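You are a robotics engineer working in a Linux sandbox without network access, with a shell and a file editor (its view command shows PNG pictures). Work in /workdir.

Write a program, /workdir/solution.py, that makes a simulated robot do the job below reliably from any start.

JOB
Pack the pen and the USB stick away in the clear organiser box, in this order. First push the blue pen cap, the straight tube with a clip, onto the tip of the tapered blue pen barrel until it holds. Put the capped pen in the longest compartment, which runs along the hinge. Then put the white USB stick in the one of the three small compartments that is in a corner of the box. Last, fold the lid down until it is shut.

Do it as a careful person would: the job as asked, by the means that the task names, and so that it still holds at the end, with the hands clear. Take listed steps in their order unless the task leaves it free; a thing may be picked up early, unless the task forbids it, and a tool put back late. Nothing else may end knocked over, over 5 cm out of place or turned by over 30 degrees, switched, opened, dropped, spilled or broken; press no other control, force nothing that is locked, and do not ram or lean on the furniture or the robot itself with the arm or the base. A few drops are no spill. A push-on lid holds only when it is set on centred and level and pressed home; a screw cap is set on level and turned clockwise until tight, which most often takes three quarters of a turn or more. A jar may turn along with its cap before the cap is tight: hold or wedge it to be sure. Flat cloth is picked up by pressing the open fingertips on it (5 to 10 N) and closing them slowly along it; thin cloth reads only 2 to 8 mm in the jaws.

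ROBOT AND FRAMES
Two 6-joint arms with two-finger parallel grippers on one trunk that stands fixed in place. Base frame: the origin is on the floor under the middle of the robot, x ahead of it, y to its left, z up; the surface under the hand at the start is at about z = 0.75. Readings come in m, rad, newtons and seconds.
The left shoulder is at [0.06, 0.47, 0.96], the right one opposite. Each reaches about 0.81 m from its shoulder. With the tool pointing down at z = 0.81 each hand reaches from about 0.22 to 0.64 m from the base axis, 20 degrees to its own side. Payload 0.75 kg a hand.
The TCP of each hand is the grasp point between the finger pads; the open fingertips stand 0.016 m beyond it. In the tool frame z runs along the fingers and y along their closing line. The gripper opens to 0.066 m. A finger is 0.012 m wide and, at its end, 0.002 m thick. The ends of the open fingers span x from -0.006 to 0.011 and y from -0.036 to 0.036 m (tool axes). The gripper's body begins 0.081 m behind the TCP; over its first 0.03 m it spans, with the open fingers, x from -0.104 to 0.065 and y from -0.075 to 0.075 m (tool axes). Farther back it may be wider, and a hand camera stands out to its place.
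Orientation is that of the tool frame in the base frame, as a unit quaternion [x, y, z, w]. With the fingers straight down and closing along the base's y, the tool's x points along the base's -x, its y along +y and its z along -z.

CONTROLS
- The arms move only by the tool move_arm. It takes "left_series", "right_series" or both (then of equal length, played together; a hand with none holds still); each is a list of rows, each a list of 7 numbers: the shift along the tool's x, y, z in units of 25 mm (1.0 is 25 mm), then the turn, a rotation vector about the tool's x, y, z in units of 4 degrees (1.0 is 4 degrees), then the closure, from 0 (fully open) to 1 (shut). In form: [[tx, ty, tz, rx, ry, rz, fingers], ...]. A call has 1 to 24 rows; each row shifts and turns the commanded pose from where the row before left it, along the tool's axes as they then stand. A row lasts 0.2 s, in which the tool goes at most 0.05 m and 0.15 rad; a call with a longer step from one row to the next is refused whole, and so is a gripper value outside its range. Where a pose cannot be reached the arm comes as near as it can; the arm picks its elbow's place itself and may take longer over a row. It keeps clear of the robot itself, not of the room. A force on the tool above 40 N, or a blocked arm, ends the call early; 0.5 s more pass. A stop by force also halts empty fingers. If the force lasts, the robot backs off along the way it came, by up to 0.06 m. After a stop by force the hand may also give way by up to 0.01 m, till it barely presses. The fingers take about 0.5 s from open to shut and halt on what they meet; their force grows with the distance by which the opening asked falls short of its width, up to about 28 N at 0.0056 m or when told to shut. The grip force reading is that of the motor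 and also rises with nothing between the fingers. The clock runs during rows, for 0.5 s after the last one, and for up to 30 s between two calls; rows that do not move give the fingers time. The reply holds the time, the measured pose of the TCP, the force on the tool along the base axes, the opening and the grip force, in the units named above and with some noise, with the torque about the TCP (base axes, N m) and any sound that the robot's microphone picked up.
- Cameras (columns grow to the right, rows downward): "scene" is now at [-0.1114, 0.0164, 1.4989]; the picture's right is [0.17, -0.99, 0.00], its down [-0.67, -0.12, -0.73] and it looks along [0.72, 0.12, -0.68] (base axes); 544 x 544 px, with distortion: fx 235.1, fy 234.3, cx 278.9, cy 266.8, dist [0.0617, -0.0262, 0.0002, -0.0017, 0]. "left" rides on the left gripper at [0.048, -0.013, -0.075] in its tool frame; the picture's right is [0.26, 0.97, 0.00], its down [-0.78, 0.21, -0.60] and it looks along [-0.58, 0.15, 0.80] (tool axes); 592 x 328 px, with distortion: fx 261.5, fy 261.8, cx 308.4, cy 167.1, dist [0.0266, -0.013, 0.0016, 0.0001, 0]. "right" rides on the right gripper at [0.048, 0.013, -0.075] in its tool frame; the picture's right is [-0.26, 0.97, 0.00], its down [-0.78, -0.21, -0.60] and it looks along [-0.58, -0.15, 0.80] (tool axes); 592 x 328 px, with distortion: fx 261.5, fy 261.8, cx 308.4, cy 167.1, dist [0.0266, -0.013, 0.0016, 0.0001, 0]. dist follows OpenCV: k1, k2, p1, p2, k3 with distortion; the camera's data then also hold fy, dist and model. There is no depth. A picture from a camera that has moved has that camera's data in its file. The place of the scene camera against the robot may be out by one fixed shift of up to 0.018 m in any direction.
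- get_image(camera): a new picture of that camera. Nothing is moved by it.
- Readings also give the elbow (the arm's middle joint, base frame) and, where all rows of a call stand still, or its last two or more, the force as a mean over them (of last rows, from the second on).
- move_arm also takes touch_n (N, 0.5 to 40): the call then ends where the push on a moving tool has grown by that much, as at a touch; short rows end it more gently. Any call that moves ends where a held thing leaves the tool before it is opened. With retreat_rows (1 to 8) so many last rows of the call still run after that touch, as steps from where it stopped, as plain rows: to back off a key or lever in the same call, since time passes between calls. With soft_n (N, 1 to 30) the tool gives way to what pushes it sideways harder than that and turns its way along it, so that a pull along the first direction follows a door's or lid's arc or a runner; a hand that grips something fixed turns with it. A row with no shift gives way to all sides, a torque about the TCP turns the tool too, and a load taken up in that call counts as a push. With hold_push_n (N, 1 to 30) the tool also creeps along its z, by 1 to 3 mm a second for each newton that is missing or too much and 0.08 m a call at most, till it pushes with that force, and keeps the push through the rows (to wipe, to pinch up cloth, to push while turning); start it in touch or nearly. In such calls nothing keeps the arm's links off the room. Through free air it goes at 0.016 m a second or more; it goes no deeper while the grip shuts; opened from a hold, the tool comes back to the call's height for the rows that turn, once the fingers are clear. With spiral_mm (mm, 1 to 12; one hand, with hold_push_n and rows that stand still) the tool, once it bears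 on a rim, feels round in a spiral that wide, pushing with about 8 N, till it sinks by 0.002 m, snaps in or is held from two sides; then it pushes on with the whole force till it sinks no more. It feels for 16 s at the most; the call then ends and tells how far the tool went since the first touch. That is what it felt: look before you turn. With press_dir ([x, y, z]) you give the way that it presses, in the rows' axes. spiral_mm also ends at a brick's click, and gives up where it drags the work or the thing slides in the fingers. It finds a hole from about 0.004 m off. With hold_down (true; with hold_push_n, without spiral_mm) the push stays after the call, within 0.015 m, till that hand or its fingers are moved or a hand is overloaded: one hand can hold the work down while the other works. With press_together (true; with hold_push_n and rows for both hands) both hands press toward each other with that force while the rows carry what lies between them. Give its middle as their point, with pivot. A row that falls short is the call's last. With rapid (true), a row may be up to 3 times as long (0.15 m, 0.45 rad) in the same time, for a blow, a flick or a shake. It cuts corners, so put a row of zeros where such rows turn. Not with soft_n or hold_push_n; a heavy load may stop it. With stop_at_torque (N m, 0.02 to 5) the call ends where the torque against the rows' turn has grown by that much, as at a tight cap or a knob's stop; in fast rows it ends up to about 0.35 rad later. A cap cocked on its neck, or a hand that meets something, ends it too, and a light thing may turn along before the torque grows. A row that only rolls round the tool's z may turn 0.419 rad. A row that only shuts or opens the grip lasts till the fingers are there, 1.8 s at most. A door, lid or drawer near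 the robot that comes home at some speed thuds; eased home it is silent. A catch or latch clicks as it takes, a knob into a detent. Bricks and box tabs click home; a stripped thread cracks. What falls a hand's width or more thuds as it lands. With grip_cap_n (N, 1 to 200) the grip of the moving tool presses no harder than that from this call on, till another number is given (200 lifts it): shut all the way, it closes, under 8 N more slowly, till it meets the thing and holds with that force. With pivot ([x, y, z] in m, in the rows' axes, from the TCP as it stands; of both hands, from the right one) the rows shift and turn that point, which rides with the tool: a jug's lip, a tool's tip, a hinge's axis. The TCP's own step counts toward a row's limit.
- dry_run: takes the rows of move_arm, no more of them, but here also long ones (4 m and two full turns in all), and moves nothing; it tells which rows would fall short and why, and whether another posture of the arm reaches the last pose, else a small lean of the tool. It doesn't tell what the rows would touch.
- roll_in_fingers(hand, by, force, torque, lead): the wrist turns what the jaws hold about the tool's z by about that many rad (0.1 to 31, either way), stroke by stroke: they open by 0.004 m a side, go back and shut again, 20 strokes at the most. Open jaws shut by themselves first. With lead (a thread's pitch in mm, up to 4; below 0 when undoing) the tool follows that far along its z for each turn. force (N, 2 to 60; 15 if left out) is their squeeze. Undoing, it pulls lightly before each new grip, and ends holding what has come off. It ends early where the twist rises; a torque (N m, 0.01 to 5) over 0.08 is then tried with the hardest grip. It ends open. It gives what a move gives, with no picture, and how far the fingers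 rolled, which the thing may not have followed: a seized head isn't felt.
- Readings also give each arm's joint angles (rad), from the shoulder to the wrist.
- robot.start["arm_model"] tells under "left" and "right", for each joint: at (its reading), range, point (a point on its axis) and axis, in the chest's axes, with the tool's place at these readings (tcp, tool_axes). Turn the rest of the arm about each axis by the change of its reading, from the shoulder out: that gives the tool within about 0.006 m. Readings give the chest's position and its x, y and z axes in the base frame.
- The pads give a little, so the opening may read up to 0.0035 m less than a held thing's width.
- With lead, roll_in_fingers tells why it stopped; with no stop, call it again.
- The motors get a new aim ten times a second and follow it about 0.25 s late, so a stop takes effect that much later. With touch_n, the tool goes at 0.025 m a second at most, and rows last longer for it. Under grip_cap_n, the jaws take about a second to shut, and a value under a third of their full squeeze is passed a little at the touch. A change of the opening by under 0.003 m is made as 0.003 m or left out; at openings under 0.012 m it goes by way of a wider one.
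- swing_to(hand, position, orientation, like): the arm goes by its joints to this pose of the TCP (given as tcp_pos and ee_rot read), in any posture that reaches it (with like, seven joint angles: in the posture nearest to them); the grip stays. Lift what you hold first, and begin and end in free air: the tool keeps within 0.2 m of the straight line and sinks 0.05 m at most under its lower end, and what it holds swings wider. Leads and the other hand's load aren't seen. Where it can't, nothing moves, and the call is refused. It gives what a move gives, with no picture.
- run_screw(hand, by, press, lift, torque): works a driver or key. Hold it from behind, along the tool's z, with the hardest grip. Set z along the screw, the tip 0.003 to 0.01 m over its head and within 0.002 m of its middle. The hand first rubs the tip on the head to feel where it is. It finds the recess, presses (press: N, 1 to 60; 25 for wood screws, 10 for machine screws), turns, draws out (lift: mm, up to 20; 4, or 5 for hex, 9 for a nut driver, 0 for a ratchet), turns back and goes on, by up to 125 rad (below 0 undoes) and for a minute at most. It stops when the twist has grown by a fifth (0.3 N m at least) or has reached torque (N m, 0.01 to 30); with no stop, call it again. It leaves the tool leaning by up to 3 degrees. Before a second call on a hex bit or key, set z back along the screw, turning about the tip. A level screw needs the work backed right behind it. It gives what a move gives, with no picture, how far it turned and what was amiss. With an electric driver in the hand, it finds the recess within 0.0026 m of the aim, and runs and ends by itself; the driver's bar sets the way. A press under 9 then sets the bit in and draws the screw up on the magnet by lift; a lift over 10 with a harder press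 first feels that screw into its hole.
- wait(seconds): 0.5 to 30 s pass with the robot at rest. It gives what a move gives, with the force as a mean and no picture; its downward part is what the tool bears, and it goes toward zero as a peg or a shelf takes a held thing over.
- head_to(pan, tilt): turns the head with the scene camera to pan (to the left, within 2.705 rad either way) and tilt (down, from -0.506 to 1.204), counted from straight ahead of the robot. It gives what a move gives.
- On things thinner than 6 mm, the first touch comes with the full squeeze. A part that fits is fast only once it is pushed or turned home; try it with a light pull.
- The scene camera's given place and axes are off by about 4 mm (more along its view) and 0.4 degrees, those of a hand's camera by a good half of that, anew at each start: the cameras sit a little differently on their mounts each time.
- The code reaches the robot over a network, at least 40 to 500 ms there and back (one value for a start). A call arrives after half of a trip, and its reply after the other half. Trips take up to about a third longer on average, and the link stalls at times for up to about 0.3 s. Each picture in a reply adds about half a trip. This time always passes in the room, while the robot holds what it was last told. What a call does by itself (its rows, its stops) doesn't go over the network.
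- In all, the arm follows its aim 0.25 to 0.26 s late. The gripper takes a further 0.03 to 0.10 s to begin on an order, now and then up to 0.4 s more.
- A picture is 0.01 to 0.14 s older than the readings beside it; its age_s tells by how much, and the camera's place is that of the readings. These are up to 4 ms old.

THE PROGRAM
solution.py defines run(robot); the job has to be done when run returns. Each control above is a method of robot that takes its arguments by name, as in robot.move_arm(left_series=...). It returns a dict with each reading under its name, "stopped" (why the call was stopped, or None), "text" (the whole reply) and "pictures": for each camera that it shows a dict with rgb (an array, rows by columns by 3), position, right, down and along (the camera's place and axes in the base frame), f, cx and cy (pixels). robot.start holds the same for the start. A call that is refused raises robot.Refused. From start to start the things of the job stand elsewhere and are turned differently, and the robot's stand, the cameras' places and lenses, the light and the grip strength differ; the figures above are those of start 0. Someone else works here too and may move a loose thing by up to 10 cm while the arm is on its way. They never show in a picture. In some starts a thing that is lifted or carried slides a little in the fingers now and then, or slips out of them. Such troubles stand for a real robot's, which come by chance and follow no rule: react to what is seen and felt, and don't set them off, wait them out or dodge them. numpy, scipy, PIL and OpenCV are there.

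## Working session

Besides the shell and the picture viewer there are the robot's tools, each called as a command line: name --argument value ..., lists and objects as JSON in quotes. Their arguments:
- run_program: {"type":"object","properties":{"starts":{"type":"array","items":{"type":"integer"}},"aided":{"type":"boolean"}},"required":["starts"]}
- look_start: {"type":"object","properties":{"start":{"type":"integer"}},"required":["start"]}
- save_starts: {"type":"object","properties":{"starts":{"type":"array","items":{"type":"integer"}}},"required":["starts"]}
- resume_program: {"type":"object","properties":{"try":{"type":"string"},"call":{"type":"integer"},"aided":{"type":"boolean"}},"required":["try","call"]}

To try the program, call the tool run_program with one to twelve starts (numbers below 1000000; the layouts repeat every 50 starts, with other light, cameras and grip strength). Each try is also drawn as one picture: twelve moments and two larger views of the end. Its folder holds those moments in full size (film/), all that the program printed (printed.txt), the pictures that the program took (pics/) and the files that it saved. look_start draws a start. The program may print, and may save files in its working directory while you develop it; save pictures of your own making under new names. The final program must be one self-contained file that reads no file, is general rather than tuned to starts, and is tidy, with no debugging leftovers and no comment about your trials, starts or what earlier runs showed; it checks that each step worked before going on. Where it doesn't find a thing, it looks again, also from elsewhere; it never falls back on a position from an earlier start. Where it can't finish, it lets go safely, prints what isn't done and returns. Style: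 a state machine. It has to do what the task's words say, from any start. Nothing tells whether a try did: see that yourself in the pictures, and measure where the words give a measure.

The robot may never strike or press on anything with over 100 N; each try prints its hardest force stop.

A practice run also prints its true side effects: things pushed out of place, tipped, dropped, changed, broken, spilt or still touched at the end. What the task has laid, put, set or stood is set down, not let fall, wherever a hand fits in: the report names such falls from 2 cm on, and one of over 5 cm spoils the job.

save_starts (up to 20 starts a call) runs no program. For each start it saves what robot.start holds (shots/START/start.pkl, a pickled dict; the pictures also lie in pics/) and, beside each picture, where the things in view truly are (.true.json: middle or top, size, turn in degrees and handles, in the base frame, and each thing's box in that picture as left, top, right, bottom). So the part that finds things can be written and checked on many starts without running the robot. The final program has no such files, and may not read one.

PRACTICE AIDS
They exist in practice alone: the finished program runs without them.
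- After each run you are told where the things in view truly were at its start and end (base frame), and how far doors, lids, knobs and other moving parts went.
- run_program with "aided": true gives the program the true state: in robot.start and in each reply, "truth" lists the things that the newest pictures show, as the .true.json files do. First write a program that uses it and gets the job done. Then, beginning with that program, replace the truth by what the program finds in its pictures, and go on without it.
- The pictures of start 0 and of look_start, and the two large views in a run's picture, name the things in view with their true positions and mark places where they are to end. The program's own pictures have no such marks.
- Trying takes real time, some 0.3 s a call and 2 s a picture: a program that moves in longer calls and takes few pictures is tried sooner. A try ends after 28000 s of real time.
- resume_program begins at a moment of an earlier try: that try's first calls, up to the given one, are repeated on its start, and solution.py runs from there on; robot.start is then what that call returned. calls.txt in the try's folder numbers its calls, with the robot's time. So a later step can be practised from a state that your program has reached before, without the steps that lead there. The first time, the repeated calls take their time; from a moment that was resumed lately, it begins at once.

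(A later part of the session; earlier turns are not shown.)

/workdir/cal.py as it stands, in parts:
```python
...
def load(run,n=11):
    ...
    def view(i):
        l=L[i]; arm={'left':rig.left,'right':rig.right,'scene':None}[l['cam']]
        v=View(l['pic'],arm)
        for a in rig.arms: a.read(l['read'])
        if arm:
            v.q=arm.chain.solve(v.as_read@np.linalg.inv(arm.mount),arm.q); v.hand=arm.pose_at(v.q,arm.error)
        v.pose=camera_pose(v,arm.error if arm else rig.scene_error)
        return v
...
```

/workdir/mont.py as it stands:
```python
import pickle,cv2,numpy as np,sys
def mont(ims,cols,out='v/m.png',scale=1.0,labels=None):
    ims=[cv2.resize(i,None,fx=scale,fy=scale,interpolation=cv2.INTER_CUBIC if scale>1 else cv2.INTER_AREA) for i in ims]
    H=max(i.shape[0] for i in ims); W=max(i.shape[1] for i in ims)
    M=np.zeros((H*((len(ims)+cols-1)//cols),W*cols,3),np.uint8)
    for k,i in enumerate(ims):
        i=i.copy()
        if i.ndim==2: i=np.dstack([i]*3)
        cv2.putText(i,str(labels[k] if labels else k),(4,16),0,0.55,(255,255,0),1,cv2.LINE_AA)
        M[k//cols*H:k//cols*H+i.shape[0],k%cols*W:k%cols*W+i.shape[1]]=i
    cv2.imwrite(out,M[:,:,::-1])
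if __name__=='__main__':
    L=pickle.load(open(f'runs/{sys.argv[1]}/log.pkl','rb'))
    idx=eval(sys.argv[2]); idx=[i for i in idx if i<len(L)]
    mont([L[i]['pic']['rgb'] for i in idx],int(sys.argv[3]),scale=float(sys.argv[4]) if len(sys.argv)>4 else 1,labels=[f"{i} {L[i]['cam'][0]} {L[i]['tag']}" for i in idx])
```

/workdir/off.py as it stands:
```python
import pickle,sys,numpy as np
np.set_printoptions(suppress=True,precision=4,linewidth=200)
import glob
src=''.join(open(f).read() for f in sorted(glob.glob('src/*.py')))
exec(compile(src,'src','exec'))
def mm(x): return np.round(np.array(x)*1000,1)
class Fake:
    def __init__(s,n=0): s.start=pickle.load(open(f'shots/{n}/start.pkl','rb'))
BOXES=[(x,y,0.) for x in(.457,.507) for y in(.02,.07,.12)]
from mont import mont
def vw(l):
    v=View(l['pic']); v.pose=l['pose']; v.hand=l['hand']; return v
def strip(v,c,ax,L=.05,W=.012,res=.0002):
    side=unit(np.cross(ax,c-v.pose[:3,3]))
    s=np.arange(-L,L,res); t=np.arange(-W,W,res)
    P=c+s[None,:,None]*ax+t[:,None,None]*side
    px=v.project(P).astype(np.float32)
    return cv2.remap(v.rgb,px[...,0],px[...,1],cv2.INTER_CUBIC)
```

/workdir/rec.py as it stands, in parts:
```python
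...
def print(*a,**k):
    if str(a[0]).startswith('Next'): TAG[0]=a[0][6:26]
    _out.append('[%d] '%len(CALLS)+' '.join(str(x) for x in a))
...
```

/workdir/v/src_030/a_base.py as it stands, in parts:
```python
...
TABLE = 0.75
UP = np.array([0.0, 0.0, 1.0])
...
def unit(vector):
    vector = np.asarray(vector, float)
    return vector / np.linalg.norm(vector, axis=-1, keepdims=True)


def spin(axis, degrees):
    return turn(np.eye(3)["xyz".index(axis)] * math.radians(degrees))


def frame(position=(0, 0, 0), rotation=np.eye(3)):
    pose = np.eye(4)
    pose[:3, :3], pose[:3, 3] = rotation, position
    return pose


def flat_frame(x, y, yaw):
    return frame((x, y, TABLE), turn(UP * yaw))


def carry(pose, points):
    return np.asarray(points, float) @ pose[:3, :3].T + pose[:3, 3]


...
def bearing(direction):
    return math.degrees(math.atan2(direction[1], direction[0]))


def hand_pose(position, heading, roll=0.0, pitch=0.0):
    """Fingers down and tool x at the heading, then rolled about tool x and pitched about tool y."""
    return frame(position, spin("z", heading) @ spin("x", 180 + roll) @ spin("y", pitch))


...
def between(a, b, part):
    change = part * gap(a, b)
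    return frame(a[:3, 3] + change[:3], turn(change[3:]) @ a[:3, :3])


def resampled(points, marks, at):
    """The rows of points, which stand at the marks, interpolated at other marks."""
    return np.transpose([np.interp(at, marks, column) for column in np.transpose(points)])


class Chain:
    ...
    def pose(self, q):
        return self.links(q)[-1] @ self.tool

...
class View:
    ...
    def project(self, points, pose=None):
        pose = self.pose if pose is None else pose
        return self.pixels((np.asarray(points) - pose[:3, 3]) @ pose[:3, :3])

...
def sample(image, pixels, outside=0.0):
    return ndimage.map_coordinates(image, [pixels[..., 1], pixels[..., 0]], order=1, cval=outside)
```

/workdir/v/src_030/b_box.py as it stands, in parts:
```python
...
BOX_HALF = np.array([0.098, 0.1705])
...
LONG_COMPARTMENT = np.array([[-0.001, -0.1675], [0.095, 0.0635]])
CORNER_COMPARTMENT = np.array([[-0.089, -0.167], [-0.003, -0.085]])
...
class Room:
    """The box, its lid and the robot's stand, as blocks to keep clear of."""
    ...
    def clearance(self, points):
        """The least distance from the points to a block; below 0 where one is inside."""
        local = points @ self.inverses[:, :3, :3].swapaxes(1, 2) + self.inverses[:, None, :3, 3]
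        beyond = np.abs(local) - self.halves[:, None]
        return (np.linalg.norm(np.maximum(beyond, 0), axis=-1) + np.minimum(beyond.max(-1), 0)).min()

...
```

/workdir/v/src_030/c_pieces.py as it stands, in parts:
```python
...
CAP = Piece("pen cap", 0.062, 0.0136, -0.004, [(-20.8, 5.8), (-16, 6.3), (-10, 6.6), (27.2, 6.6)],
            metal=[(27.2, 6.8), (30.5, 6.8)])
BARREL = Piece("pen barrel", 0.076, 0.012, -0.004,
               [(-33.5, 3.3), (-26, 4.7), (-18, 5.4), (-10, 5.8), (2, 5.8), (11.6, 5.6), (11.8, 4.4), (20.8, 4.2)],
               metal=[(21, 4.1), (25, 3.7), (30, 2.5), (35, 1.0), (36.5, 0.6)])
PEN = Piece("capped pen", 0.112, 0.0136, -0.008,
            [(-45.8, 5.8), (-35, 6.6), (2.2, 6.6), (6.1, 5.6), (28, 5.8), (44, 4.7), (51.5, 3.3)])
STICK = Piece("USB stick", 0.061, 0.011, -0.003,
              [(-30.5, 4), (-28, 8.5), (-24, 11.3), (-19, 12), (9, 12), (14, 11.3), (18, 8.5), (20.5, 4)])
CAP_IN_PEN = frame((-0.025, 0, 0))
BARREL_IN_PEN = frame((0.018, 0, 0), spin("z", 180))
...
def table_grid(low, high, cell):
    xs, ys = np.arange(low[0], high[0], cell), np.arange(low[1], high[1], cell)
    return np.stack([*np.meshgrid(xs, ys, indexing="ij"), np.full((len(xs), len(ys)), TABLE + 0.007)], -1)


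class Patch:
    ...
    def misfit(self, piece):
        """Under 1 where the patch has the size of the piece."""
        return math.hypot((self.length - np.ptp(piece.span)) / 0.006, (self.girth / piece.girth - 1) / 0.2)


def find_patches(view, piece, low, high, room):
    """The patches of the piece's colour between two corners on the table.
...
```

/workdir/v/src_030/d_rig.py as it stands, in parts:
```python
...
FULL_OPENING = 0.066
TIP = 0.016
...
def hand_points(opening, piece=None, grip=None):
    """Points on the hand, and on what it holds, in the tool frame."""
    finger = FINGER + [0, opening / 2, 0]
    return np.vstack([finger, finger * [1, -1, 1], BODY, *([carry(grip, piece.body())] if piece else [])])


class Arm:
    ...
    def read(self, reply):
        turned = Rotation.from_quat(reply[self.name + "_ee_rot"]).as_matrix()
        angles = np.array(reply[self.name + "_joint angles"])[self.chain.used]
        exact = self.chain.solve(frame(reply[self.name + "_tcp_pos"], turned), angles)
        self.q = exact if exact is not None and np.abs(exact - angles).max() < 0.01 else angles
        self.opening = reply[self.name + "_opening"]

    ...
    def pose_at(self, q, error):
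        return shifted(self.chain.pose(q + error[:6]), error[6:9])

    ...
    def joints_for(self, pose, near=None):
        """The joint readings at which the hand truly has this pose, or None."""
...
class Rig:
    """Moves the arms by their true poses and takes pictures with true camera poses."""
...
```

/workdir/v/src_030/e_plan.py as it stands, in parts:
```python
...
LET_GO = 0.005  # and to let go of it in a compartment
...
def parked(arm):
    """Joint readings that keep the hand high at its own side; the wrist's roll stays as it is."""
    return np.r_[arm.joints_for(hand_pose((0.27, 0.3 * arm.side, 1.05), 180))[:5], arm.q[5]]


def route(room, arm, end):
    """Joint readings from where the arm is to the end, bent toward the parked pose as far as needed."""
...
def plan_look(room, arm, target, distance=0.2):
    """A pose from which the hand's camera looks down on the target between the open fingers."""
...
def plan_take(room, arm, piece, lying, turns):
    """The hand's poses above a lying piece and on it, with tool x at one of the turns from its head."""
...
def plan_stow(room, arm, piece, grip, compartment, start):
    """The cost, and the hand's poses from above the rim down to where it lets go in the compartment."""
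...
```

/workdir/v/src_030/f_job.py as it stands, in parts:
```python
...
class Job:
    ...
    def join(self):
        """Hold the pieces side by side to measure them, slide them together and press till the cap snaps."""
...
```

```bash
cd /workdir && cat > t35.py <<'E'
from off import *
import time
D=pickle.load(open('/tmp/ds.pkl','rb'))
def stadium():
    a=np.radians(np.arange(-75,76,15)); 
    end=np.c_[0.0135+0.012*np.cos(a),0.012*np.sin(a),np.cos(a),np.sin(a)]
    side=np.c_[np.linspace(-0.0135,0.0135,11),np.full(11,0.012),np.zeros(11),np.ones(11)]
    return np.array([end,side,-end,-side])
OUT=stadium()
def sticks(view,low,high,g0=0.01,sig=1.2):
    cell=0.001
    grid=table_grid(low,high,cell)
    plan=np.log(sample(view.rgb[...,1:].mean(-1),view.project(grid))+10)
    g=np.stack([ndimage.gaussian_filter(plan,sig,order=o) for o in((1,0),(0,1))],-1)
    g/=np.linalg.norm(g,axis=-1,keepdims=True)+g0
    g=np.pad(g,((30,30),(30,30),(0,0))).astype(np.float32); H,W=plan.shape
    S=[]
    angles=np.arange(0,180,5)
    for ang in angles:
        R=spin('z',ang)[:2,:2]; s=[]
        for part in OUT:
            c=np.round(part[:,:2]@R.T/cell).astype(int)+30; n=(-part[:,2:]@R.T).astype(np.float32)
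            s.append(sum(g[i:i+H,j:j+W,0]*m[0]+g[i:i+H,j:j+W,1]*m[1] for (i,j),m in zip(c,n))/len(part))
        S.append((np.mean(s,0)+np.min(s,0))/2)
    S=np.array(S); best=S.max(0)
    pk=np.argwhere((best==ndimage.maximum_filter(best,25))&(best>0.2))
    return sorted([(best[i,j],grid[i,j],angles[S[:,i,j].argmax()]) for i,j in pk],key=lambda r:-r[0])
if __name__=='__main__':
    R=[]
    for k,d in enumerate(D):
        if 'USB' not in d['tag']: continue
        v=vw(d); b=d['box']; room=Room(np.array([*b['centre'][:2],np.radians(b['yaw']+90)]),86)
        ray=v.pose[:3,:3]@unit([0,-0.235,1]); place=v.pose[:3,3]+ray*(TABLE-v.pose[2,3])/ray[2]
        t=time.time(); F=sticks(v,place-0.12,place+0.12); t=time.time()-t
        old=sorted(find_patches(v,STICK,place-0.15,place+0.15,room),key=lambda p:p.misfit(STICK))
        s=d['stick']; hit=None; oh=None; false=[]; of=[]
        for sc,c,a in F:
            if s and math.dist(c[:2],s['centre'][:2])<0.015:
                ax=spin('z',s['yaw'])[:,0]; e=c-s['centre']; hit=(sc,e@ax,e@np.cross(UP,ax),(a-s['yaw']+90)%180-90)
            else: false.append(sc)
        for p in old:
            if s and math.dist(p.centre[:2],s['centre'][:2])<0.015:
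                ax=spin('z',s['yaw'])[:,0]; e=p.centre-s['centre']; oh=(p.misfit(STICK),e@ax,e@np.cross(UP,ax),(bearing(p.axis)-s['yaw']+90)%180-90)
            else: of.append(p.misfit(STICK))
        inbox=bool(s) and np.all(np.abs(carry(np.linalg.inv(room.box),s['centre'])[:2])<BOX_HALF)
        R.append(dict(k=k,run=d['run'],i=d['i'],dist=s and math.dist(place[:2],s['centre'][:2]),inbox=inbox,hit=hit,oh=oh,false=max(false,default=0),of=min(of,default=99),t=t))
    pickle.dump(R,open('/tmp/r35.pkl','wb'))
    for name,sel in(('table',[r for r in R if r['dist'] and r['dist']<0.03 and not r['inbox']]),('box',[r for r in R if r['dist'] and r['dist']<0.03 and r['inbox']])):
        print(name,len(sel),'new scores',np.sort([r['hit'][0] if r['hit'] else 0 for r in sel])[:12].round(2),'med',np.median([r['hit'][0] if r['hit'] else 0 for r in sel]))
        print('  old misfit',np.sort([r['oh'][0] if r['oh'] else 99 for r in sel])[::-1][:14].round(2))
        for key in('hit','oh'):
            e=np.array([r[key][1:] for r in sel if r[key]]); e[:,:2]*=1000; e[:,0]=np.abs(e[:,0])
            print('  ',key,'mean',e.mean(0).round(2),'sd',e.std(0).round(2),'max',np.abs(e).max(0).round(1))
    print('false new',np.sort([r['false'] for r in R])[::-1][:15].round(2)); print('false old',np.sort([r['of'] for r in R])[:15].round(2)); print(np.mean([r['t'] for r in R]))
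E
time python3 t35.py
```

```text
table 138 new scores [0.   0.   0.   0.   0.   0.   0.   0.   0.   0.   0.2  0.21] med 0.9433407187461853
  old misfit [99. 99. 99. 99. 99. 99. 99. 99. 99. 99. 99. 99. 99. 99.]
   hit mean [ 5.51 -0.3   1.64] sd [ 3.46  5.03 28.74] max [14.8 12.5 87. ]
   oh mean [5.32 0.13 2.07] sd [ 3.26  3.76 21.19] max [12.3 12.  86.8]
box 57 new scores [0.   0.21 0.23 0.24 0.26 0.26 0.28 0.28 0.29 0.7  0.7  0.72] med 0.8198316097259521
  old misfit [99 99 99 99 99 99 99 99 99 99 99 99 99 99]
   hit mean [ 6.29 -0.21 -2.38] sd [2.86 4.13 9.73] max [14.2  7.5 45. ]Traceback (most recent call last):
  File "/workdir/t35.py", line 52, in <module>
    e=np.array([r[key][1:] for r in sel if r[key]]); e[:,:2]*=1000; e[:,0]=np.abs(e[:,0])
                                                     ~^^^^^^
IndexError: too many indices for array: array is 1-dimensional, but 2 were indexed

real	0m35.954s
user	0m35.818s
sys	0m0.316s
```

```bash
cd /workdir && sed -i 's/v=vw(d); b=/v=vw(d); v.arm=True; b=/' t35.py && time python3 t35.py && python3 - <<'E'
import pickle,numpy as np
R=pickle.load(open('/tmp/r35.pkl','rb'))
for r in R:
    if r['dist'] and r['dist']<0.03 and (not r['hit'] or r['hit'][0]<0.6): print(r['k'],r['run'],r['i'],r['inbox'],round(r['dist'],3),r['hit'] and np.round(r['hit'],3),round(r['false'],2),r['oh'] and np.round(r['oh'],3),round(r['of'],2))
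E
```

```text
table 138 new scores [0.   0.   0.   0.   0.   0.   0.   0.   0.   0.   0.2  0.21] med 0.9433407187461853
  old misfit [99. 99. 99. 99. 99. 99. 99. 99. 99. 99. 99. 99. 99. 99.]
   hit mean [ 5.51 -0.3   1.64] sd [ 3.46  5.03 28.74] max [14.8 12.5 87. ]
   oh mean [5.25 0.22 2.68] sd [ 3.23  3.77 21.66] max [12.7 12.4 89.3]
box 57 new scores [0.   0.21 0.23 0.24 0.26 0.26 0.28 0.28 0.29 0.7  0.7  0.72] med 0.8198316097259521
  old misfit [1.92 1.77 1.59 1.58 1.56 1.54 1.39 1.24 0.65 0.63 0.62 0.62 0.57 0.57]
   hit mean [ 6.29 -0.21 -2.38] sd [2.86 4.13 9.73] max [14.2  7.5 45. ]
   oh mean [ 5.57  0.26 -0.37] sd [2.45 3.56 0.63] max [12.3  7.   2. ]
false new [0.76 0.66 0.66 0.66 0.65 0.65 0.63 0.63 0.62 0.62 0.62 0.62 0.62 0.61 0.61]
false old [0.33 1.05 1.05 1.12 1.28 1.37 1.51 1.61 1.71 1.72 1.85 1.88 1.96 1.99 2.27]
0.13417637608457342
40 023_start16 30 False 0.008 None 0.57 None 3.15
51 023_start18 29 False 0.002 [ 4.95e-01 -1.10e-02 -1.00e-03  3.70e+01] 0.55 [4.6870e+00 1.0000e-03 6.0000e-03 4.7266e+01] 4.19
60 023_start7 27 False 0.016 [ 2.25e-01  5.00e-03 -9.00e-03 -8.60e+01] 0.37 [ 0.413 -0.008  0.002 -0.048] 99
62 023_start7 29 False 0.006 [ 4.07e-01 -6.00e-03 -1.00e-02 -1.00e+01] 0.6 [ 3.491  0.01  -0.007  0.28 ] 99
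63 023_start7 32 False 0.013 [ 2.65e-01  1.10e-02 -3.00e-03 -3.00e+01] 0.43 [ 0.336 -0.007  0.003 -0.356] 99
65 023_start7 34 False 0.006 [ 3.52e-01  5.00e-03 -5.00e-03 -4.50e+01] 0.62 None 2.97
85 024_start16 43 False 0.008 [3.23e-01 7.00e-03 7.00e-03 7.40e+01] 0.54 None 3.19
119 024_start19 60 False 0.013 None 0.76 None 2.54
144 024_start20 41 False 0.009 None 0.6 [ 2.112e+00 -1.300e-02  1.000e-03 -6.461e+00] 3.32
145 024_start20 44 True 0.002 [ 2.37e-01  8.00e-03 -6.00e-03 -3.40e+01] 0.4 [ 0.354 -0.011  0.001 -0.993] 3.93
179 024_start21 41 False 0.004 None 0.58 [ 3.5140e+00 -1.0000e-02 -1.0000e-03  6.2846e+01] 3.72
195 025_start0 29 False 0.019 [ 4.47e-01  8.00e-03  3.00e-03 -7.00e+00] 0.51 None 1.99
206 025_start1 29 False 0.008 [ 2.77e-01 -2.00e-03  6.00e-03 -4.60e+01] 0.62 [ 3.4070e+00 -5.0000e-03  8.0000e-03  7.1698e+01] 3.19
217 025_start2 29 False 0.002 None 0.63 [ 3.179e+00  1.000e-02 -3.000e-03 -2.220e-01] 99
228 025_start22 29 False 0.014 None 0.49 None 1.71
237 025_start23 27 False 0.008 [2.52e-01 1.10e-02 6.00e-03 4.10e+01] 0.5 [ 0.362 -0.01  -0.002 -0.846] 99
239 025_start23 29 False 0.013 [ 3.92e-01  6.00e-03 -1.20e-02 -3.30e+01] 0.54 [ 4.623e+00 -4.000e-03 -1.000e-03  7.674e+01] 99
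250 025_start24 31 False 0.001 [4.05e-01 5.00e-03 1.20e-02 3.50e+01] 0.48 [3.5540e+00 4.0000e-03 8.0000e-03 8.1823e+01] 3.29
261 025_start25 29 False 0.009 [ 3.77e-01 -5.00e-03 -1.00e-03 -8.30e+01] 0.52 [ 4.2510e+00 -6.0000e-03  1.2000e-02  8.0703e+01] 2.72
262 025_start25 32 True 0.005 [ 2.05e-01  1.20e-02 -7.00e-03 -4.50e+01] 0.39 [ 0.388 -0.011  0.003 -0.343] 99
273 025_start26 30 False 0.004 [ 3.35e-01  2.00e-03  7.00e-03 -2.50e+01] 0.56 None 3.5
284 025_start27 29 False 0.001 [ 3.76e-01 -2.00e-03  7.00e-03  8.50e+01] 0.56 [ 3.3350e+00 -3.0000e-03 -3.0000e-03 -6.3045e+01] 3.6
296 025_start28 30 False 0.007 [4.15e-01 5.00e-03 1.00e-02 3.80e+01] 0.55 [ 3.1640e+00 -5.0000e-03  4.0000e-03  2.9016e+01] 99
309 025_start29 32 False 0.004 None 0.56 [ 3.734e+00  2.000e-03  7.000e-03 -8.935e+01] 3.03
320 026_start53 29 False 0.002 None 0.61 [ 3.236  0.012 -0.007 -0.62 ] 99
332 026_start54 30 False 0.004 [4.57e-01 8.00e-03 7.00e-03 6.50e+01] 0.54 None 3.07
345 026_start55 32 False 0.008 [ 5.98e-01  8.00e-03 -1.10e-02  1.00e+01] 0.66 None 2.95
356 026_start56 29 False 0.003 None 0.65 [ 3.489e+00  1.100e-02 -3.000e-03 -1.184e+00] 4.3
366 026_start58 28 False 0.015 [ 2.26e-01  8.00e-03 -1.20e-02 -7.50e+01] 0.6 [ 0.322 -0.008 -0.     0.128] 99
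367 026_start58 29 False 0.01 [ 4.53e-01  1.00e-02 -1.10e-02 -3.40e+01] 0.61 [ 4.1930e+00 -3.0000e-03  8.0000e-03 -8.0726e+01] 99
377 026_start59 28 False 0.017 [ 2.71e-01  1.30e-02 -2.00e-03 -2.20e+01] 0.41 [ 0.241 -0.006  0.001 -0.072] 99
378 026_start59 29 False 0.009 [ 3.74e-01  7.00e-03 -2.00e-03 -4.20e+01] 0.57 None 2.71
387 026_start60 27 False 0.004 [2.01e-01 1.50e-02 0.00e+00 2.20e+01] 0.41 [ 0.359 -0.007 -0.003  0.018] 99
389 026_start60 29 False 0.008 [ 2.36e-01 -1.30e-02 -4.00e-03  3.70e+01] 0.62 [ 3.6100e+00 -3.0000e-03  0.0000e+00  5.6757e+01] 3.13
399 026_start61 28 False 0.008 [2.68e-01 1.00e-02 9.00e-03 3.10e+01] 0.48 [ 0.151 -0.006  0.003 -1.35 ] 99
400 026_start61 29 False 0.002 [ 3.65e-01  4.00e-03 -3.00e-03 -1.40e+01] 0.62 None 5.76
413 026_start62 32 False 0.007 None 0.56 None 3.19
423 026_start63 30 False 0.016 [ 2.59e-01 -0.00e+00 -1.20e-02  8.00e+01] 0.47 [ 0.315 -0.009  0.002 -0.269] 99
424 026_start63 31 False 0.009 [ 2.85e-01 -1.40e-02  2.00e-03 -3.00e+01] 0.55 [ 3.4290e+00 -4.0000e-03  6.0000e-03  7.7492e+01] 4.18
434 026_start64 30 False 0.019 [ 2.15e-01  1.20e-02 -4.00e-03 -1.40e+01] 0.46 [ 0.407 -0.01  -0.002  0.634] 99
435 026_start64 31 False 0.013 [ 3.67e-01 -7.00e-03 -9.00e-03  8.10e+01] 0.59 None 3.41
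446 026_start65 29 False 0.01 [0.352 0.012 0.007 4.   ] 0.61 None 2.95
522 027_start73 27 False 0.01 [2.22e-01 1.30e-02 0.00e+00 2.60e+01] 0.52 [ 0.386 -0.01  -0.004 -1.033] 99
538 027_start75 27 False 0.004 [ 2.19e-01  8.00e-03 -3.00e-03 -4.70e+01] 0.41 [ 0.386 -0.009  0.006 -0.583] 4.54
592 028_start3 34 False 0.007 [2.99e-01 8.00e-03 9.00e-03 7.90e+01] 0.51 [ 0.304 -0.005 -0.003  0.16 ] 4.26
593 028_start3 35 False 0.011 [3.25e-01 8.00e-03 1.00e-02 7.40e+01] 0.54 [ 0.199 -0.007 -0.002  0.053] 99
594 028_start3 38 True 0.003 [ 2.85e-01  1.00e-02 -7.00e-03 -3.00e+01] 0.44 [ 5.150e-01 -8.000e-03 -1.000e-03 -1.608e+00] 4.68
617 029_start10 26 False 0.016 [2.07e-01 6.00e-03 9.00e-03 8.70e+01] 0.42 [ 0.282 -0.007 -0.002  0.137] 99
644 033_start48213 25 False 0.003 [ 2.59e-01  4.00e-03 -1.10e-02  8.00e+01] 0.43 [ 0.362 -0.007  0.001 -0.306] 99
645 033_start48213 26 False 0.015 [ 3.14e-01  2.00e-03 -1.10e-02 -8.50e+01] 0.45 [ 0.353 -0.008  0.002 -0.702] 99
648 033_start48213 31 True 0.023 [2.28e-01 9.00e-03 4.00e-03 1.50e+01] 0.42 [ 1.389 -0.006  0.     0.438] 2.37
649 033_start48213 32 True 0.013 [ 2.59e-01  1.40e-02 -2.00e-03 -1.00e+01] 0.42 [ 1.588 -0.006  0.    -1.134] 3.26
650 033_start48213 33 True 0.024 [ 2.56e-01  1.10e-02 -6.00e-03 -3.00e+01] 0.44 [ 1.564 -0.005  0.    -0.567] 4.5
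684 033_start48213 70 True 0.014 [2.82e-01 1.10e-02 2.00e-03 9.00e+00] 0.44 [ 1.237 -0.005  0.     0.552] 1.72
698 033_start813339 30 True 0.007 [ 2.8e-01 -5.0e-03 -2.0e-03 -7.0e+00] 0.65 [ 1.775 -0.002 -0.002 -0.621] 1.85
699 033_start813339 31 True 0.028 None 0.58 [ 1.923e+00 -1.000e-03 -1.000e-03  9.040e-01] 1.88
real	0m46.960s
user	0m53.622s
sys	0m1.880s
```

```bash
cd /workdir && python3 - <<'E'
s=open('t35.py').read()
s=s.replace("if 'USB' not in d['tag']: continue","if 'USB' not in d['tag'] or (d['stick'] and d['stick']['centre'][2]>0.76): continue")
s=s.replace("e=c-s['centre']; hit=(sc,","e=c-s['centre']; hit=hit or (sc,").replace("e=p.centre-s['centre']; oh=(","e=p.centre-s['centre']; oh=oh or (")
s+='''
    for r in R:
        if r['dist'] and r['dist']<0.03 and (not r['hit'] or r['hit'][0]<0.72 or r['false']>0.55): print(r['k'],r['run'],r['i'],r['inbox'],round(r['dist'],3),r['hit'] and np.round(r['hit'],3),round(r['false'],2),r['oh'] and np.round(r['oh'],3),round(r['of'],2))
'''
open('t35.py','w').write(s)
E
time python3 t35.py
```

```text
table 107 new scores [0.83 0.88 0.89 0.91 0.93 0.93 0.93 0.93 0.94 0.94 0.94 0.94] med 0.9489106
  old misfit [0.67 0.56 0.55 0.53 0.52 0.51 0.5  0.5  0.49 0.46 0.45 0.44 0.44 0.44]
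   hit mean [ 5.14 -0.14 -0.49] sd [3.02 3.28 1.36] max [10.9  7.9  3. ]
   oh mean [ 5.07 -0.08 -0.1 ] sd [3.09 3.3  0.59] max [11.   7.8  1.6]
box 57 new scores [0.   0.28 0.7  0.7  0.72 0.73 0.74 0.75 0.76 0.76 0.76 0.78] med 0.8272007703781128
  old misfit [1.92 1.77 1.59 1.58 1.56 1.54 1.39 1.24 0.65 0.63 0.62 0.62 0.57 0.57]
   hit mean [ 6.04  0.29 -0.14] sd [2.49 3.66 2.02] max [12.6  7.5  7. ]
   oh mean [ 5.57  0.26 -0.37] sd [2.45 3.56 0.63] max [12.3  7.   2. ]
false new [0.66 0.66 0.65 0.63 0.62 0.61 0.6  0.59 0.58 0.58 0.58 0.58 0.57 0.57 0.57]
false old [0.33 1.05 1.05 1.12 1.28 1.37 1.51 1.61 1.72 1.85 1.88 1.96 2.27 2.27 2.37]
0.14020417555414064
66 023_start7 37 True 0.008 [ 0.703 -0.004  0.006  4.   ] 0.66 [ 0.47  -0.005  0.006  0.03 ] 2.27
218 025_start2 32 True 0.001 [ 0.7   -0.004  0.002 -3.   ] 0.4 [ 0.618 -0.004  0.002 -0.704] 3.87
294 025_start28 28 False 0.002 [ 0.954 -0.004 -0.    -1.   ] 0.56 [ 0.272 -0.004 -0.     0.218] 3.18
366 026_start58 28 False 0.015 [ 0.951 -0.008 -0.     0.   ] 0.6 [ 0.322 -0.008 -0.     0.128] 99
368 026_start58 32 True 0.004 [ 0.776 -0.009 -0.001  1.   ] 0.58 [ 0.495 -0.009 -0.002  0.355] 3.06
445 026_start65 28 False 0.015 [ 0.946 -0.009  0.004 -1.   ] 0.63 [ 0.26  -0.009  0.004 -0.242] 99
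455 027_start57 29 True 0.007 [ 0.864 -0.005 -0.007 -1.   ] 0.57 [ 0.447 -0.006 -0.007  0.389] 2.27
500 027_start70 29 True 0.009 [ 0.852 -0.013  0.    -4.   ] 0.59 [ 0.358 -0.012  0.001 -0.517] 99
530 027_start74 25 False 0.0 [0.953 0.    0.001 0.   ] 0.61 [ 0.416  0.     0.002 -0.813] 3.38
629 029_start3 25 False 0.006 [ 0.952 -0.004 -0.002 -1.   ] 0.57 [ 0.265 -0.004 -0.001  0.05 ] 4.39
646 033_start48213 29 True 0.004 [ 0.738 -0.01   0.002  0.   ] 0.62 [ 1.585 -0.006  0.002 -1.155] 1.05
698 033_start813339 30 True 0.007 [ 0.28  -0.005 -0.002 -7.   ] 0.65 [ 1.775 -0.002 -0.002 -0.621] 1.85
699 033_start813339 31 True 0.028 None 0.58 [ 1.923 -0.001 -0.001  0.904] 1.88
real	0m42.973s
user	0m49.540s
sys	0m2.014s
```

```bash
cd /workdir && cat > t36.py <<'E'
from t35 import *
R=pickle.load(open('/tmp/r35.pkl','rb'))
ks=[646,648,684,698,699,700,66,218]+[r['k'] for r in sorted(R,key=lambda r:-r['false'])[:7]]
ims=[];lab=[]
for k in ks:
    d=D[k]; v=vw(d)
    ray=v.pose[:3,:3]@unit([0,-0.235,1]); place=v.pose[:3,3]+ray*(TABLE-v.pose[2,3])/ray[2]
    F=sticks(v,place-0.12,place+0.12)
    c0=F[0][1] if k not in ks[:8] else np.array(d['stick']['centre'])
    if k not in ks[:8] and d['stick']: c0=[f for f in F if math.dist(f[1][:2],d['stick']['centre'][:2])>0.015][0][1]
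    g=table_grid(c0-0.055,c0+0.055,0.0005); px=v.project(g).astype(np.float32)
    im=cv2.remap(v.rgb,px[...,0],px[...,1],cv2.INTER_CUBIC); im=np.clip(im*200/np.percentile(im,95),0,255).astype(np.uint8)
    for sc,c,a in F[:3]:
        if sc>0.5:
            for p in carry(frame(c,spin('z',a)),np.c_[OUT.reshape(-1,4)[:,:2],np.zeros(44)]):
                u=((p-c0+0.055)/0.0005).round().astype(int); cv2.circle(im,(int(u[1]),int(u[0])),0,(255,0,0),-1)
    ims.append(im[:220,:220]); lab.append(f"{k} "+' '.join(f'{f[0]:.2f}' for f in F[:2]))
mont(ims,5,labels=lab)
E
python3 t36.py
```

```text
(no output)
```

View /workdir/v/m.png

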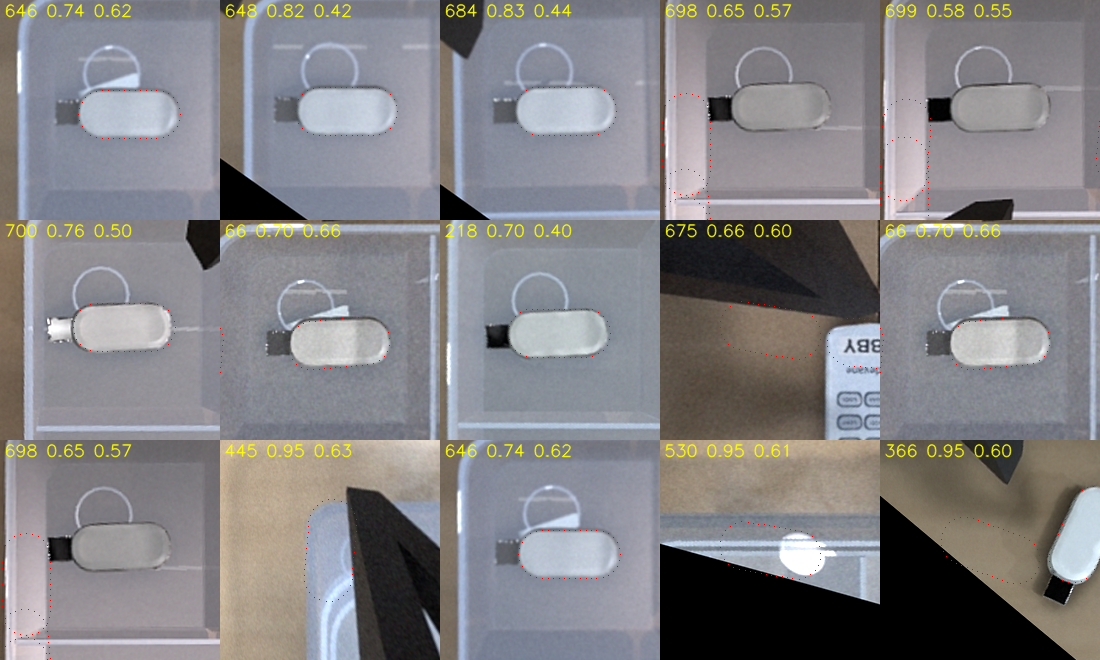

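```bash
cd /workdir && cat > t37.py <<'E'
from off import *
import time
D=pickle.load(open('/tmp/ds.pkl','rb'))
def outline(r=0.012,h=0.0135):
    end=np.exp(1j*np.radians(np.arange(-75,76,15)))
    return [(way*p,n**2) for p,n in((h+r*end,end),(np.linspace(-h,h,11)+1j*r,np.full(11,1j))) for way in(1,-1)]
def sticks(view,low,high,g0=0.01,sig=0.7,s2=0.8,r=0.012,h=0.0135,cell=0.001,wmin=0.5):
    grid=table_grid(low,high,cell)
    plan=np.log(sample(view.rgb.mean(-1),view.project(grid))+10)
    g=ndimage.gaussian_filter(plan,sig,order=(1,0))+1j*ndimage.gaussian_filter(plan,sig,order=(0,1))
    f=ndimage.gaussian_filter(g*g,s2)/(ndimage.gaussian_filter(np.abs(g)**2,s2)+g0**2)
    P=int(0.03/cell); f=np.pad(f,P).astype(np.complex64); H,W=plan.shape
    S=[]; angles=np.arange(0,180,5)
    for ang in angles:
        R=np.exp(1j*np.radians(ang)); s=[]
        for p,n in outline(r,h):
            p=p*R/cell+P*(1+1j); n=np.conj(n*R*R).astype(np.complex64)
            s.append(sum(f[i:i+H,j:j+W]*m for i,j,m in zip(p.real.round().astype(int),p.imag.round().astype(int),n)).real/len(p))
        S.append((1-wmin)*np.mean(s,0)+wmin*np.min(s,0))
    S=np.array(S); best=S.max(0)
    pk=np.argwhere((best==ndimage.maximum_filter(best,25))&(best>0.1))
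    return sorted([(best[i,j],grid[i,j],angles[S[:,i,j].argmax()]) for i,j in pk],key=lambda r:-r[0])
def evaluate(**kw):
    R=[]
    for k,d in enumerate(D):
        if 'USB' not in d['tag'] or (d['stick'] and d['stick']['centre'][2]>0.76): continue
        v=vw(d); b=d['box']; box=flat_frame(*b['centre'][:2],np.radians(b['yaw']+90))
        ray=v.pose[:3,:3]@unit([0,-0.235,1]); place=v.pose[:3,3]+ray*(TABLE-v.pose[2,3])/ray[2]
        F=sticks(v,place-0.07,place+0.07,**kw); s=d['stick']; hit=None; false=[0]
        for sc,c,a in F:
            if s and math.dist(c[:2],s['centre'][:2])<0.015:
                ax=spin('z',s['yaw'])[:,0]; e=c-s['centre']; hit=hit or (sc,e@ax,e@np.cross(UP,ax),(a-s['yaw']+90)%180-90)
            else: false.append(sc)
        inbox=bool(s) and np.all(np.abs(carry(np.linalg.inv(box),s['centre'])[:2])<BOX_HALF)
        R.append(dict(k=k,near=bool(s) and math.dist(place[:2],s['centre'][:2])<0.03,inbox=inbox,hit=hit,false=max(false)))
    print(kw)
    for name,b in(('table',False),('box',True)):
        sel=sorted([(r['hit'][0] if r['hit'] else 0,r['k']) for r in R if r['near'] and r['inbox']==b])
        print('  ',name,[(round(float(a),2),k) for a,k in sel[:6]],'med',round(float(sel[len(sel)//2][0]),2))
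    print('   false',[(round(float(r['false']),2),r['k']) for r in sorted(R,key=lambda r:-r['false'])[:6]],flush=True)
if __name__=='__main__':
    evaluate(); evaluate(g0=0.02); evaluate(g0=0.005); evaluate(r=0.0125,h=0.0135); evaluate(r=0.0125,h=0.0135,s2=1.2); evaluate(wmin=0,r=0.0125)
E
time python3 t37.py
```

```text
{}
   table [(0.89, 631), (0.9, 319), (0.91, 49), (0.91, 306), (0.92, 227), (0.92, 272)] med 0.95
   box [(0.66, 699), (0.7, 698), (0.84, 196), (0.84, 297), (0.84, 310), (0.85, 229)] med 0.9
   false [(0.7, 675), (0.52, 657), (0.5, 673), (0.49, 655), (0.49, 366), (0.48, 218)]
{'g0': 0.02}
   table [(0.88, 631), (0.89, 319), (0.9, 49), (0.9, 227), (0.91, 306), (0.91, 272)] med 0.95
   box [(0.62, 699), (0.64, 698), (0.81, 196), (0.81, 297), (0.81, 508), (0.82, 229)] med 0.86
   false [(0.66, 675), (0.48, 673), (0.47, 657), (0.44, 366), (0.44, 655), (0.41, 648)]
{'g0': 0.005}
   table [(0.9, 631), (0.9, 319), (0.91, 49), (0.91, 306), (0.92, 227), (0.92, 272)] med 0.96
   box [(0.67, 699), (0.72, 698), (0.85, 297), (0.85, 310), (0.85, 196), (0.85, 229)] med 0.91
   false [(0.71, 675), (0.56, 218), (0.56, 657), (0.54, 333), (0.53, 594), (0.53, 524)]
{'r': 0.0125, 'h': 0.0135}
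   table [(0.87, 531), (0.87, 49), (0.87, 227), (0.88, 412), (0.88, 482), (0.88, 50)] med 0.93
   box [(0.62, 699), (0.62, 698), (0.71, 701), (0.75, 218), (0.76, 700), (0.77, 196)] med 0.85
   false [(0.69, 675), (0.51, 657), (0.51, 672), (0.5, 655), (0.49, 366), (0.48, 274)]
{'r': 0.0125, 'h': 0.0135, 's2': 1.2}
   table [(0.83, 319), (0.86, 49), (0.87, 631), (0.87, 499), (0.87, 227), (0.87, 482)] med 0.92
   box [(0.59, 699), (0.62, 698), (0.73, 701), (0.78, 700), (0.81, 218), (0.81, 346)] med 0.86
   false [(0.69, 675), (0.52, 657), (0.5, 655), (0.5, 366), (0.48, 673), (0.47, 672)]
{'wmin': 0, 'r': 0.0125}
   table [(0.91, 227), (0.91, 49), (0.92, 226), (0.92, 482), (0.93, 631), (0.93, 50)] med 0.95
   box [(0.75, 699), (0.76, 698), (0.78, 701), (0.8, 274), (0.82, 218), (0.83, 196)] med 0.89
   false [(0.74, 675), (0.65, 700), (0.65, 668), (0.65, 672), (0.64, 657), (0.64, 366)]
real	0m41.420s
user	0m39.307s
sys	0m2.294s
```

```bash
cd /workdir && python3 - <<'E'
s=open('t37.py').read()
s=s.replace("wmin=0.5):","wmin=0.5,plain=0.0):")
s=s.replace("        S.append((1-wmin)*np.mean(s,0)+wmin*np.min(s,0))","""        p=(np.linspace(-0.016,0.016,9)[:,None]+[-0.004j,0.004j]).ravel()*R/cell+P*(1+1j)
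        rough=sum(e[i:i+H,j:j+W] for i,j in zip(p.real.round().astype(int),p.imag.round().astype(int)))/len(p)
        S.append((1-wmin)*np.mean(s,0)+wmin*np.min(s,0)-plain*rough)""")
s=s.replace("    P=int(0.03/cell);","    P=int(0.03/cell); e=np.abs(g)**2; e=np.pad(e/(e+0.04**2),P).astype(np.float32);")
s=s[:s.index("    evaluate(); ")]+"""    evaluate(r=0.0115); evaluate(r=0.0115,h=0.014); evaluate(r=0.0115,h=0.013);evaluate(r=0.0117,cell=0.0007,g0=0.007); evaluate(r=0.0117,cell=0.0007,g0=0.007,plain=0.5);evaluate(r=0.0117,plain=0.5); evaluate(r=0.0117,plain=1)
"""
open('t37.py','w').write(s)
E
time python3 t37.py
```

```text
{'r': 0.0115}
   table [(0.89, 319), (0.89, 631), (0.91, 306), (0.92, 49), (0.94, 226), (0.94, 50)] med 0.96
   box [(0.7, 699), (0.73, 698), (0.84, 297), (0.86, 700), (0.87, 310), (0.87, 563)] med 0.93
   false [(0.71, 675), (0.55, 366), (0.52, 657), (0.5, 673), (0.49, 655), (0.48, 649)]
{'r': 0.0115, 'h': 0.014}
   table [(0.89, 631), (0.9, 319), (0.91, 49), (0.92, 306), (0.92, 499), (0.92, 272)] med 0.95
   box [(0.65, 699), (0.69, 698), (0.84, 297), (0.85, 229), (0.85, 701), (0.85, 700)] med 0.91
   false [(0.7, 675), (0.53, 366), (0.51, 657), (0.49, 673), (0.49, 655), (0.47, 648)]
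{'r': 0.0115, 'h': 0.013}
   table [(0.9, 319), (0.91, 631), (0.93, 306), (0.94, 308), (0.94, 696), (0.94, 272)] med 0.97
   box [(0.69, 699), (0.72, 698), (0.87, 297), (0.87, 563), (0.88, 229), (0.89, 310)] med 0.93
   false [(0.76, 675), (0.56, 366), (0.52, 673), (0.51, 657), (0.51, 655), (0.5, 649)]
{'r': 0.0117, 'cell': 0.0007, 'g0': 0.007}
   table [(0.93, 49), (0.94, 631), (0.94, 306), (0.94, 319), (0.94, 482), (0.94, 483)] med 0.97
   box [(0.72, 699), (0.73, 698), (0.84, 297), (0.86, 700), (0.87, 310), (0.88, 368)] med 0.93
   false [(0.72, 675), (0.52, 657), (0.52, 673), (0.52, 655), (0.51, 342), (0.51, 341)]
{'r': 0.0117, 'cell': 0.0007, 'g0': 0.007, 'plain': 0.5}
   table [(0.92, 306), (0.92, 238), (0.92, 49), (0.92, 343), (0.92, 308), (0.93, 226)] med 0.96
   box [(0.71, 699), (0.71, 698), (0.83, 297), (0.84, 310), (0.84, 229), (0.85, 700)] med 0.91
   false [(0.5, 655), (0.5, 657), (0.48, 218), (0.48, 673), (0.48, 594), (0.47, 492)]
{'r': 0.0117, 'plain': 0.5}
   table [(0.89, 631), (0.89, 306), (0.9, 343), (0.9, 227), (0.9, 319), (0.91, 272)] med 0.95
   box [(0.67, 699), (0.7, 698), (0.82, 229), (0.82, 310), (0.82, 297), (0.84, 700)] med 0.89
   false [(0.48, 657), (0.48, 655), (0.46, 218), (0.46, 580), (0.45, 333), (0.45, 675)]
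{'r': 0.0117, 'plain': 1}
   table [(0.85, 343), (0.87, 249), (0.87, 227), (0.87, 306), (0.89, 631), (0.89, 272)] med 0.94
   box [(0.66, 699), (0.67, 698), (0.78, 310), (0.79, 229), (0.8, 401), (0.81, 297)] med 0.87
   false [(0.46, 655), (0.45, 657), (0.45, 218), (0.45, 580), (0.44, 333), (0.43, 297)]
real	1m6.171s
user	1m5.929s
sys	0m0.408s
```

```bash
cd /workdir && cat > x6.py <<'E'
from off import *
import time
rng=np.random.default_rng(1)
rig=Rig(Fake(0))
def park(arm,roll=None):
    arm.q=parked(arm); arm.q[5]=rng.uniform(-2.8,2.8) if roll is None else roll
def clear(room,arm,path):
    pts=arm.points
    path=resampled(path,np.arange(len(path)),np.arange(0,len(path)-0.99,0.5))
    return min(room.clearance(carry(arm.pose_at(q,arm.error),pts)) for q in path)
def both(room,arm,pose):
    end=arm.joints_for(pose); park(arm)
    a=clear(room,arm,route(room,arm,end)); arm.q=end
    b=clear(room,arm,route(room,arm,parked(arm)))
    return a,b,room.clearance(carry(pose,arm.points))
res={'look':[],'take':[],'stow':[],'stowpen':[]}; desc={'stow':[],'stowpen':[]}; none={k:0 for k in res}; t0=time.time()
for n in range(int(sys.argv[1])):
    place=np.array(BOXES[rng.integers(6)])+rng.normal(0,[.003,.003,.01]); room=Room(place,88)
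    while True:
        p=np.r_[rng.uniform([0.24,-0.36],[0.62,0.36]),TABLE+0.0055]
        loc=carry(np.linalg.inv(room.box),p)[:2]
        if np.any(np.abs(loc)>BOX_HALF+0.04) and loc[0]<0.1: break
    arm=rig.left if p[1]>0 else rig.right
    arm.held=None; arm.opening=FULL_OPENING; park(arm)
    pose=plan_look(room,arm,p)
    if pose is None: none['look']+=1
    else: res['look'].append((*both(room,arm,pose),*p[:2]))
    lying=frame(p,spin('z',rng.uniform(0,360))); park(arm)
    poses=plan_take(room,arm,STICK,lying,[0,180])
    if poses is None: none['take']+=1
    else: res['take'].append((*both(room,arm,poses[0]),*p[:2]))
    for key,piece,comp in(('stow',STICK,CORNER_COMPARTMENT),('stowpen',PEN,LONG_COMPARTMENT)):
        a2=rig.right if piece is STICK else rig.arms[n%2]
        if piece is STICK:
            hand=hand_pose((piece.grip_at+rng.normal(0,.002),0,TIP-0.0052),rng.choice([0,180]),0,rng.choice([-20,-10,0,0,10,20]))
            grip=np.linalg.inv(hand)
        else:
            q=(CAP,CAP_IN_PEN) if a2 is rig.left else (BARREL,BARREL_IN_PEN)
            grip=np.linalg.inv(hand_pose((-0.004+rng.normal(0,.002),0,TIP-0.006),0,0,rng.choice([-10,0,0,0,10])))@np.linalg.inv(q[1])
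        a2.held,a2.grip,a2.opening=piece,grip,piece.width; park(a2)
        plan=plan_stow(room,a2,piece,grip,comp,a2.pose)
        if plan is None: none[key]+=1
        else:
            res[key].append((*both(room,a2,plan[1][0]),*place[:2]))
            pts=hand_points(piece.width+LET_GO,piece,grip)
            desc[key].append(min(room.clearance(carry(between(plan[1][0],plan[1][-1],s),pts)) for s in np.linspace(0,1,25)))
        a2.held=None; a2.opening=FULL_OPENING
for k,v in res.items():
    v=np.array(v); m=v[:,:2].min(1); o=np.argsort(m)[:5]
    print(k,len(v),'none',none[k],'under 4mm',(m<0.004).sum(),'under 8',(m<0.008).sum()); print(mm(v[o]))
for k,v in desc.items(): print(k,'descent',mm(np.percentile(v,[0,5,10,25,50])))
print(time.time()-t0)
E
python3 x6.py 80
```

```text
look 80 none 0 under 4mm 0 under 8 0
[[  10.5   11.6   44.5  554.3  326.2]
 [  18.    17.4   23.   446.1  336.9]
 [  19.8   41.1   68.1  466.3  355.9]
 [  20.3   20.3   20.3  553.7 -241.6]
 [  24.3   39.2   39.2  548.1 -261.1]]
take 80 none 0 under 4mm 2 under 8 2
[[  22.7   -3.9   22.7  572.9  286.5]
 [  -0.3    0.4    9.6  554.1  313.4]
 [  10.3    9.3   18.7  554.3  326.2]
 [  18.    20.8   20.8  553.7 -241.6]
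 [  21.7   22.5   22.4  556.9  327.3]]
stow 80 none 0 under 4mm 0 under 8 0
[[ 20.9  20.9  20.9 507.4 121.2]
 [ 21.6  21.6  21.6 459.5 121. ]
 [ 21.6  21.6  21.6 511.6  70. ]
 [ 23.8  23.8  23.8 461.7 120.5]
 [ 23.8  23.8  23.8 508.7  71.6]]
stowpen 74 none 6 under 4mm 0 under 8 0
[[ 18.3  19.6  29.9 459.   27. ]
 [ 18.4  18.3  29.9 454.   22.7]
 [ 19.5  28.1  35.4 455.   68.2]
 [ 20.6  20.6  20.6 504.1 116.7]
 [ 20.8  20.8  20.8 508.2 124.2]]
stow descent [-1.6  0.1  0.1  5.3  5.6]
stowpen descent [-1.2 -1.1  4.6  5.1  5.7]
168.8146629333496
```

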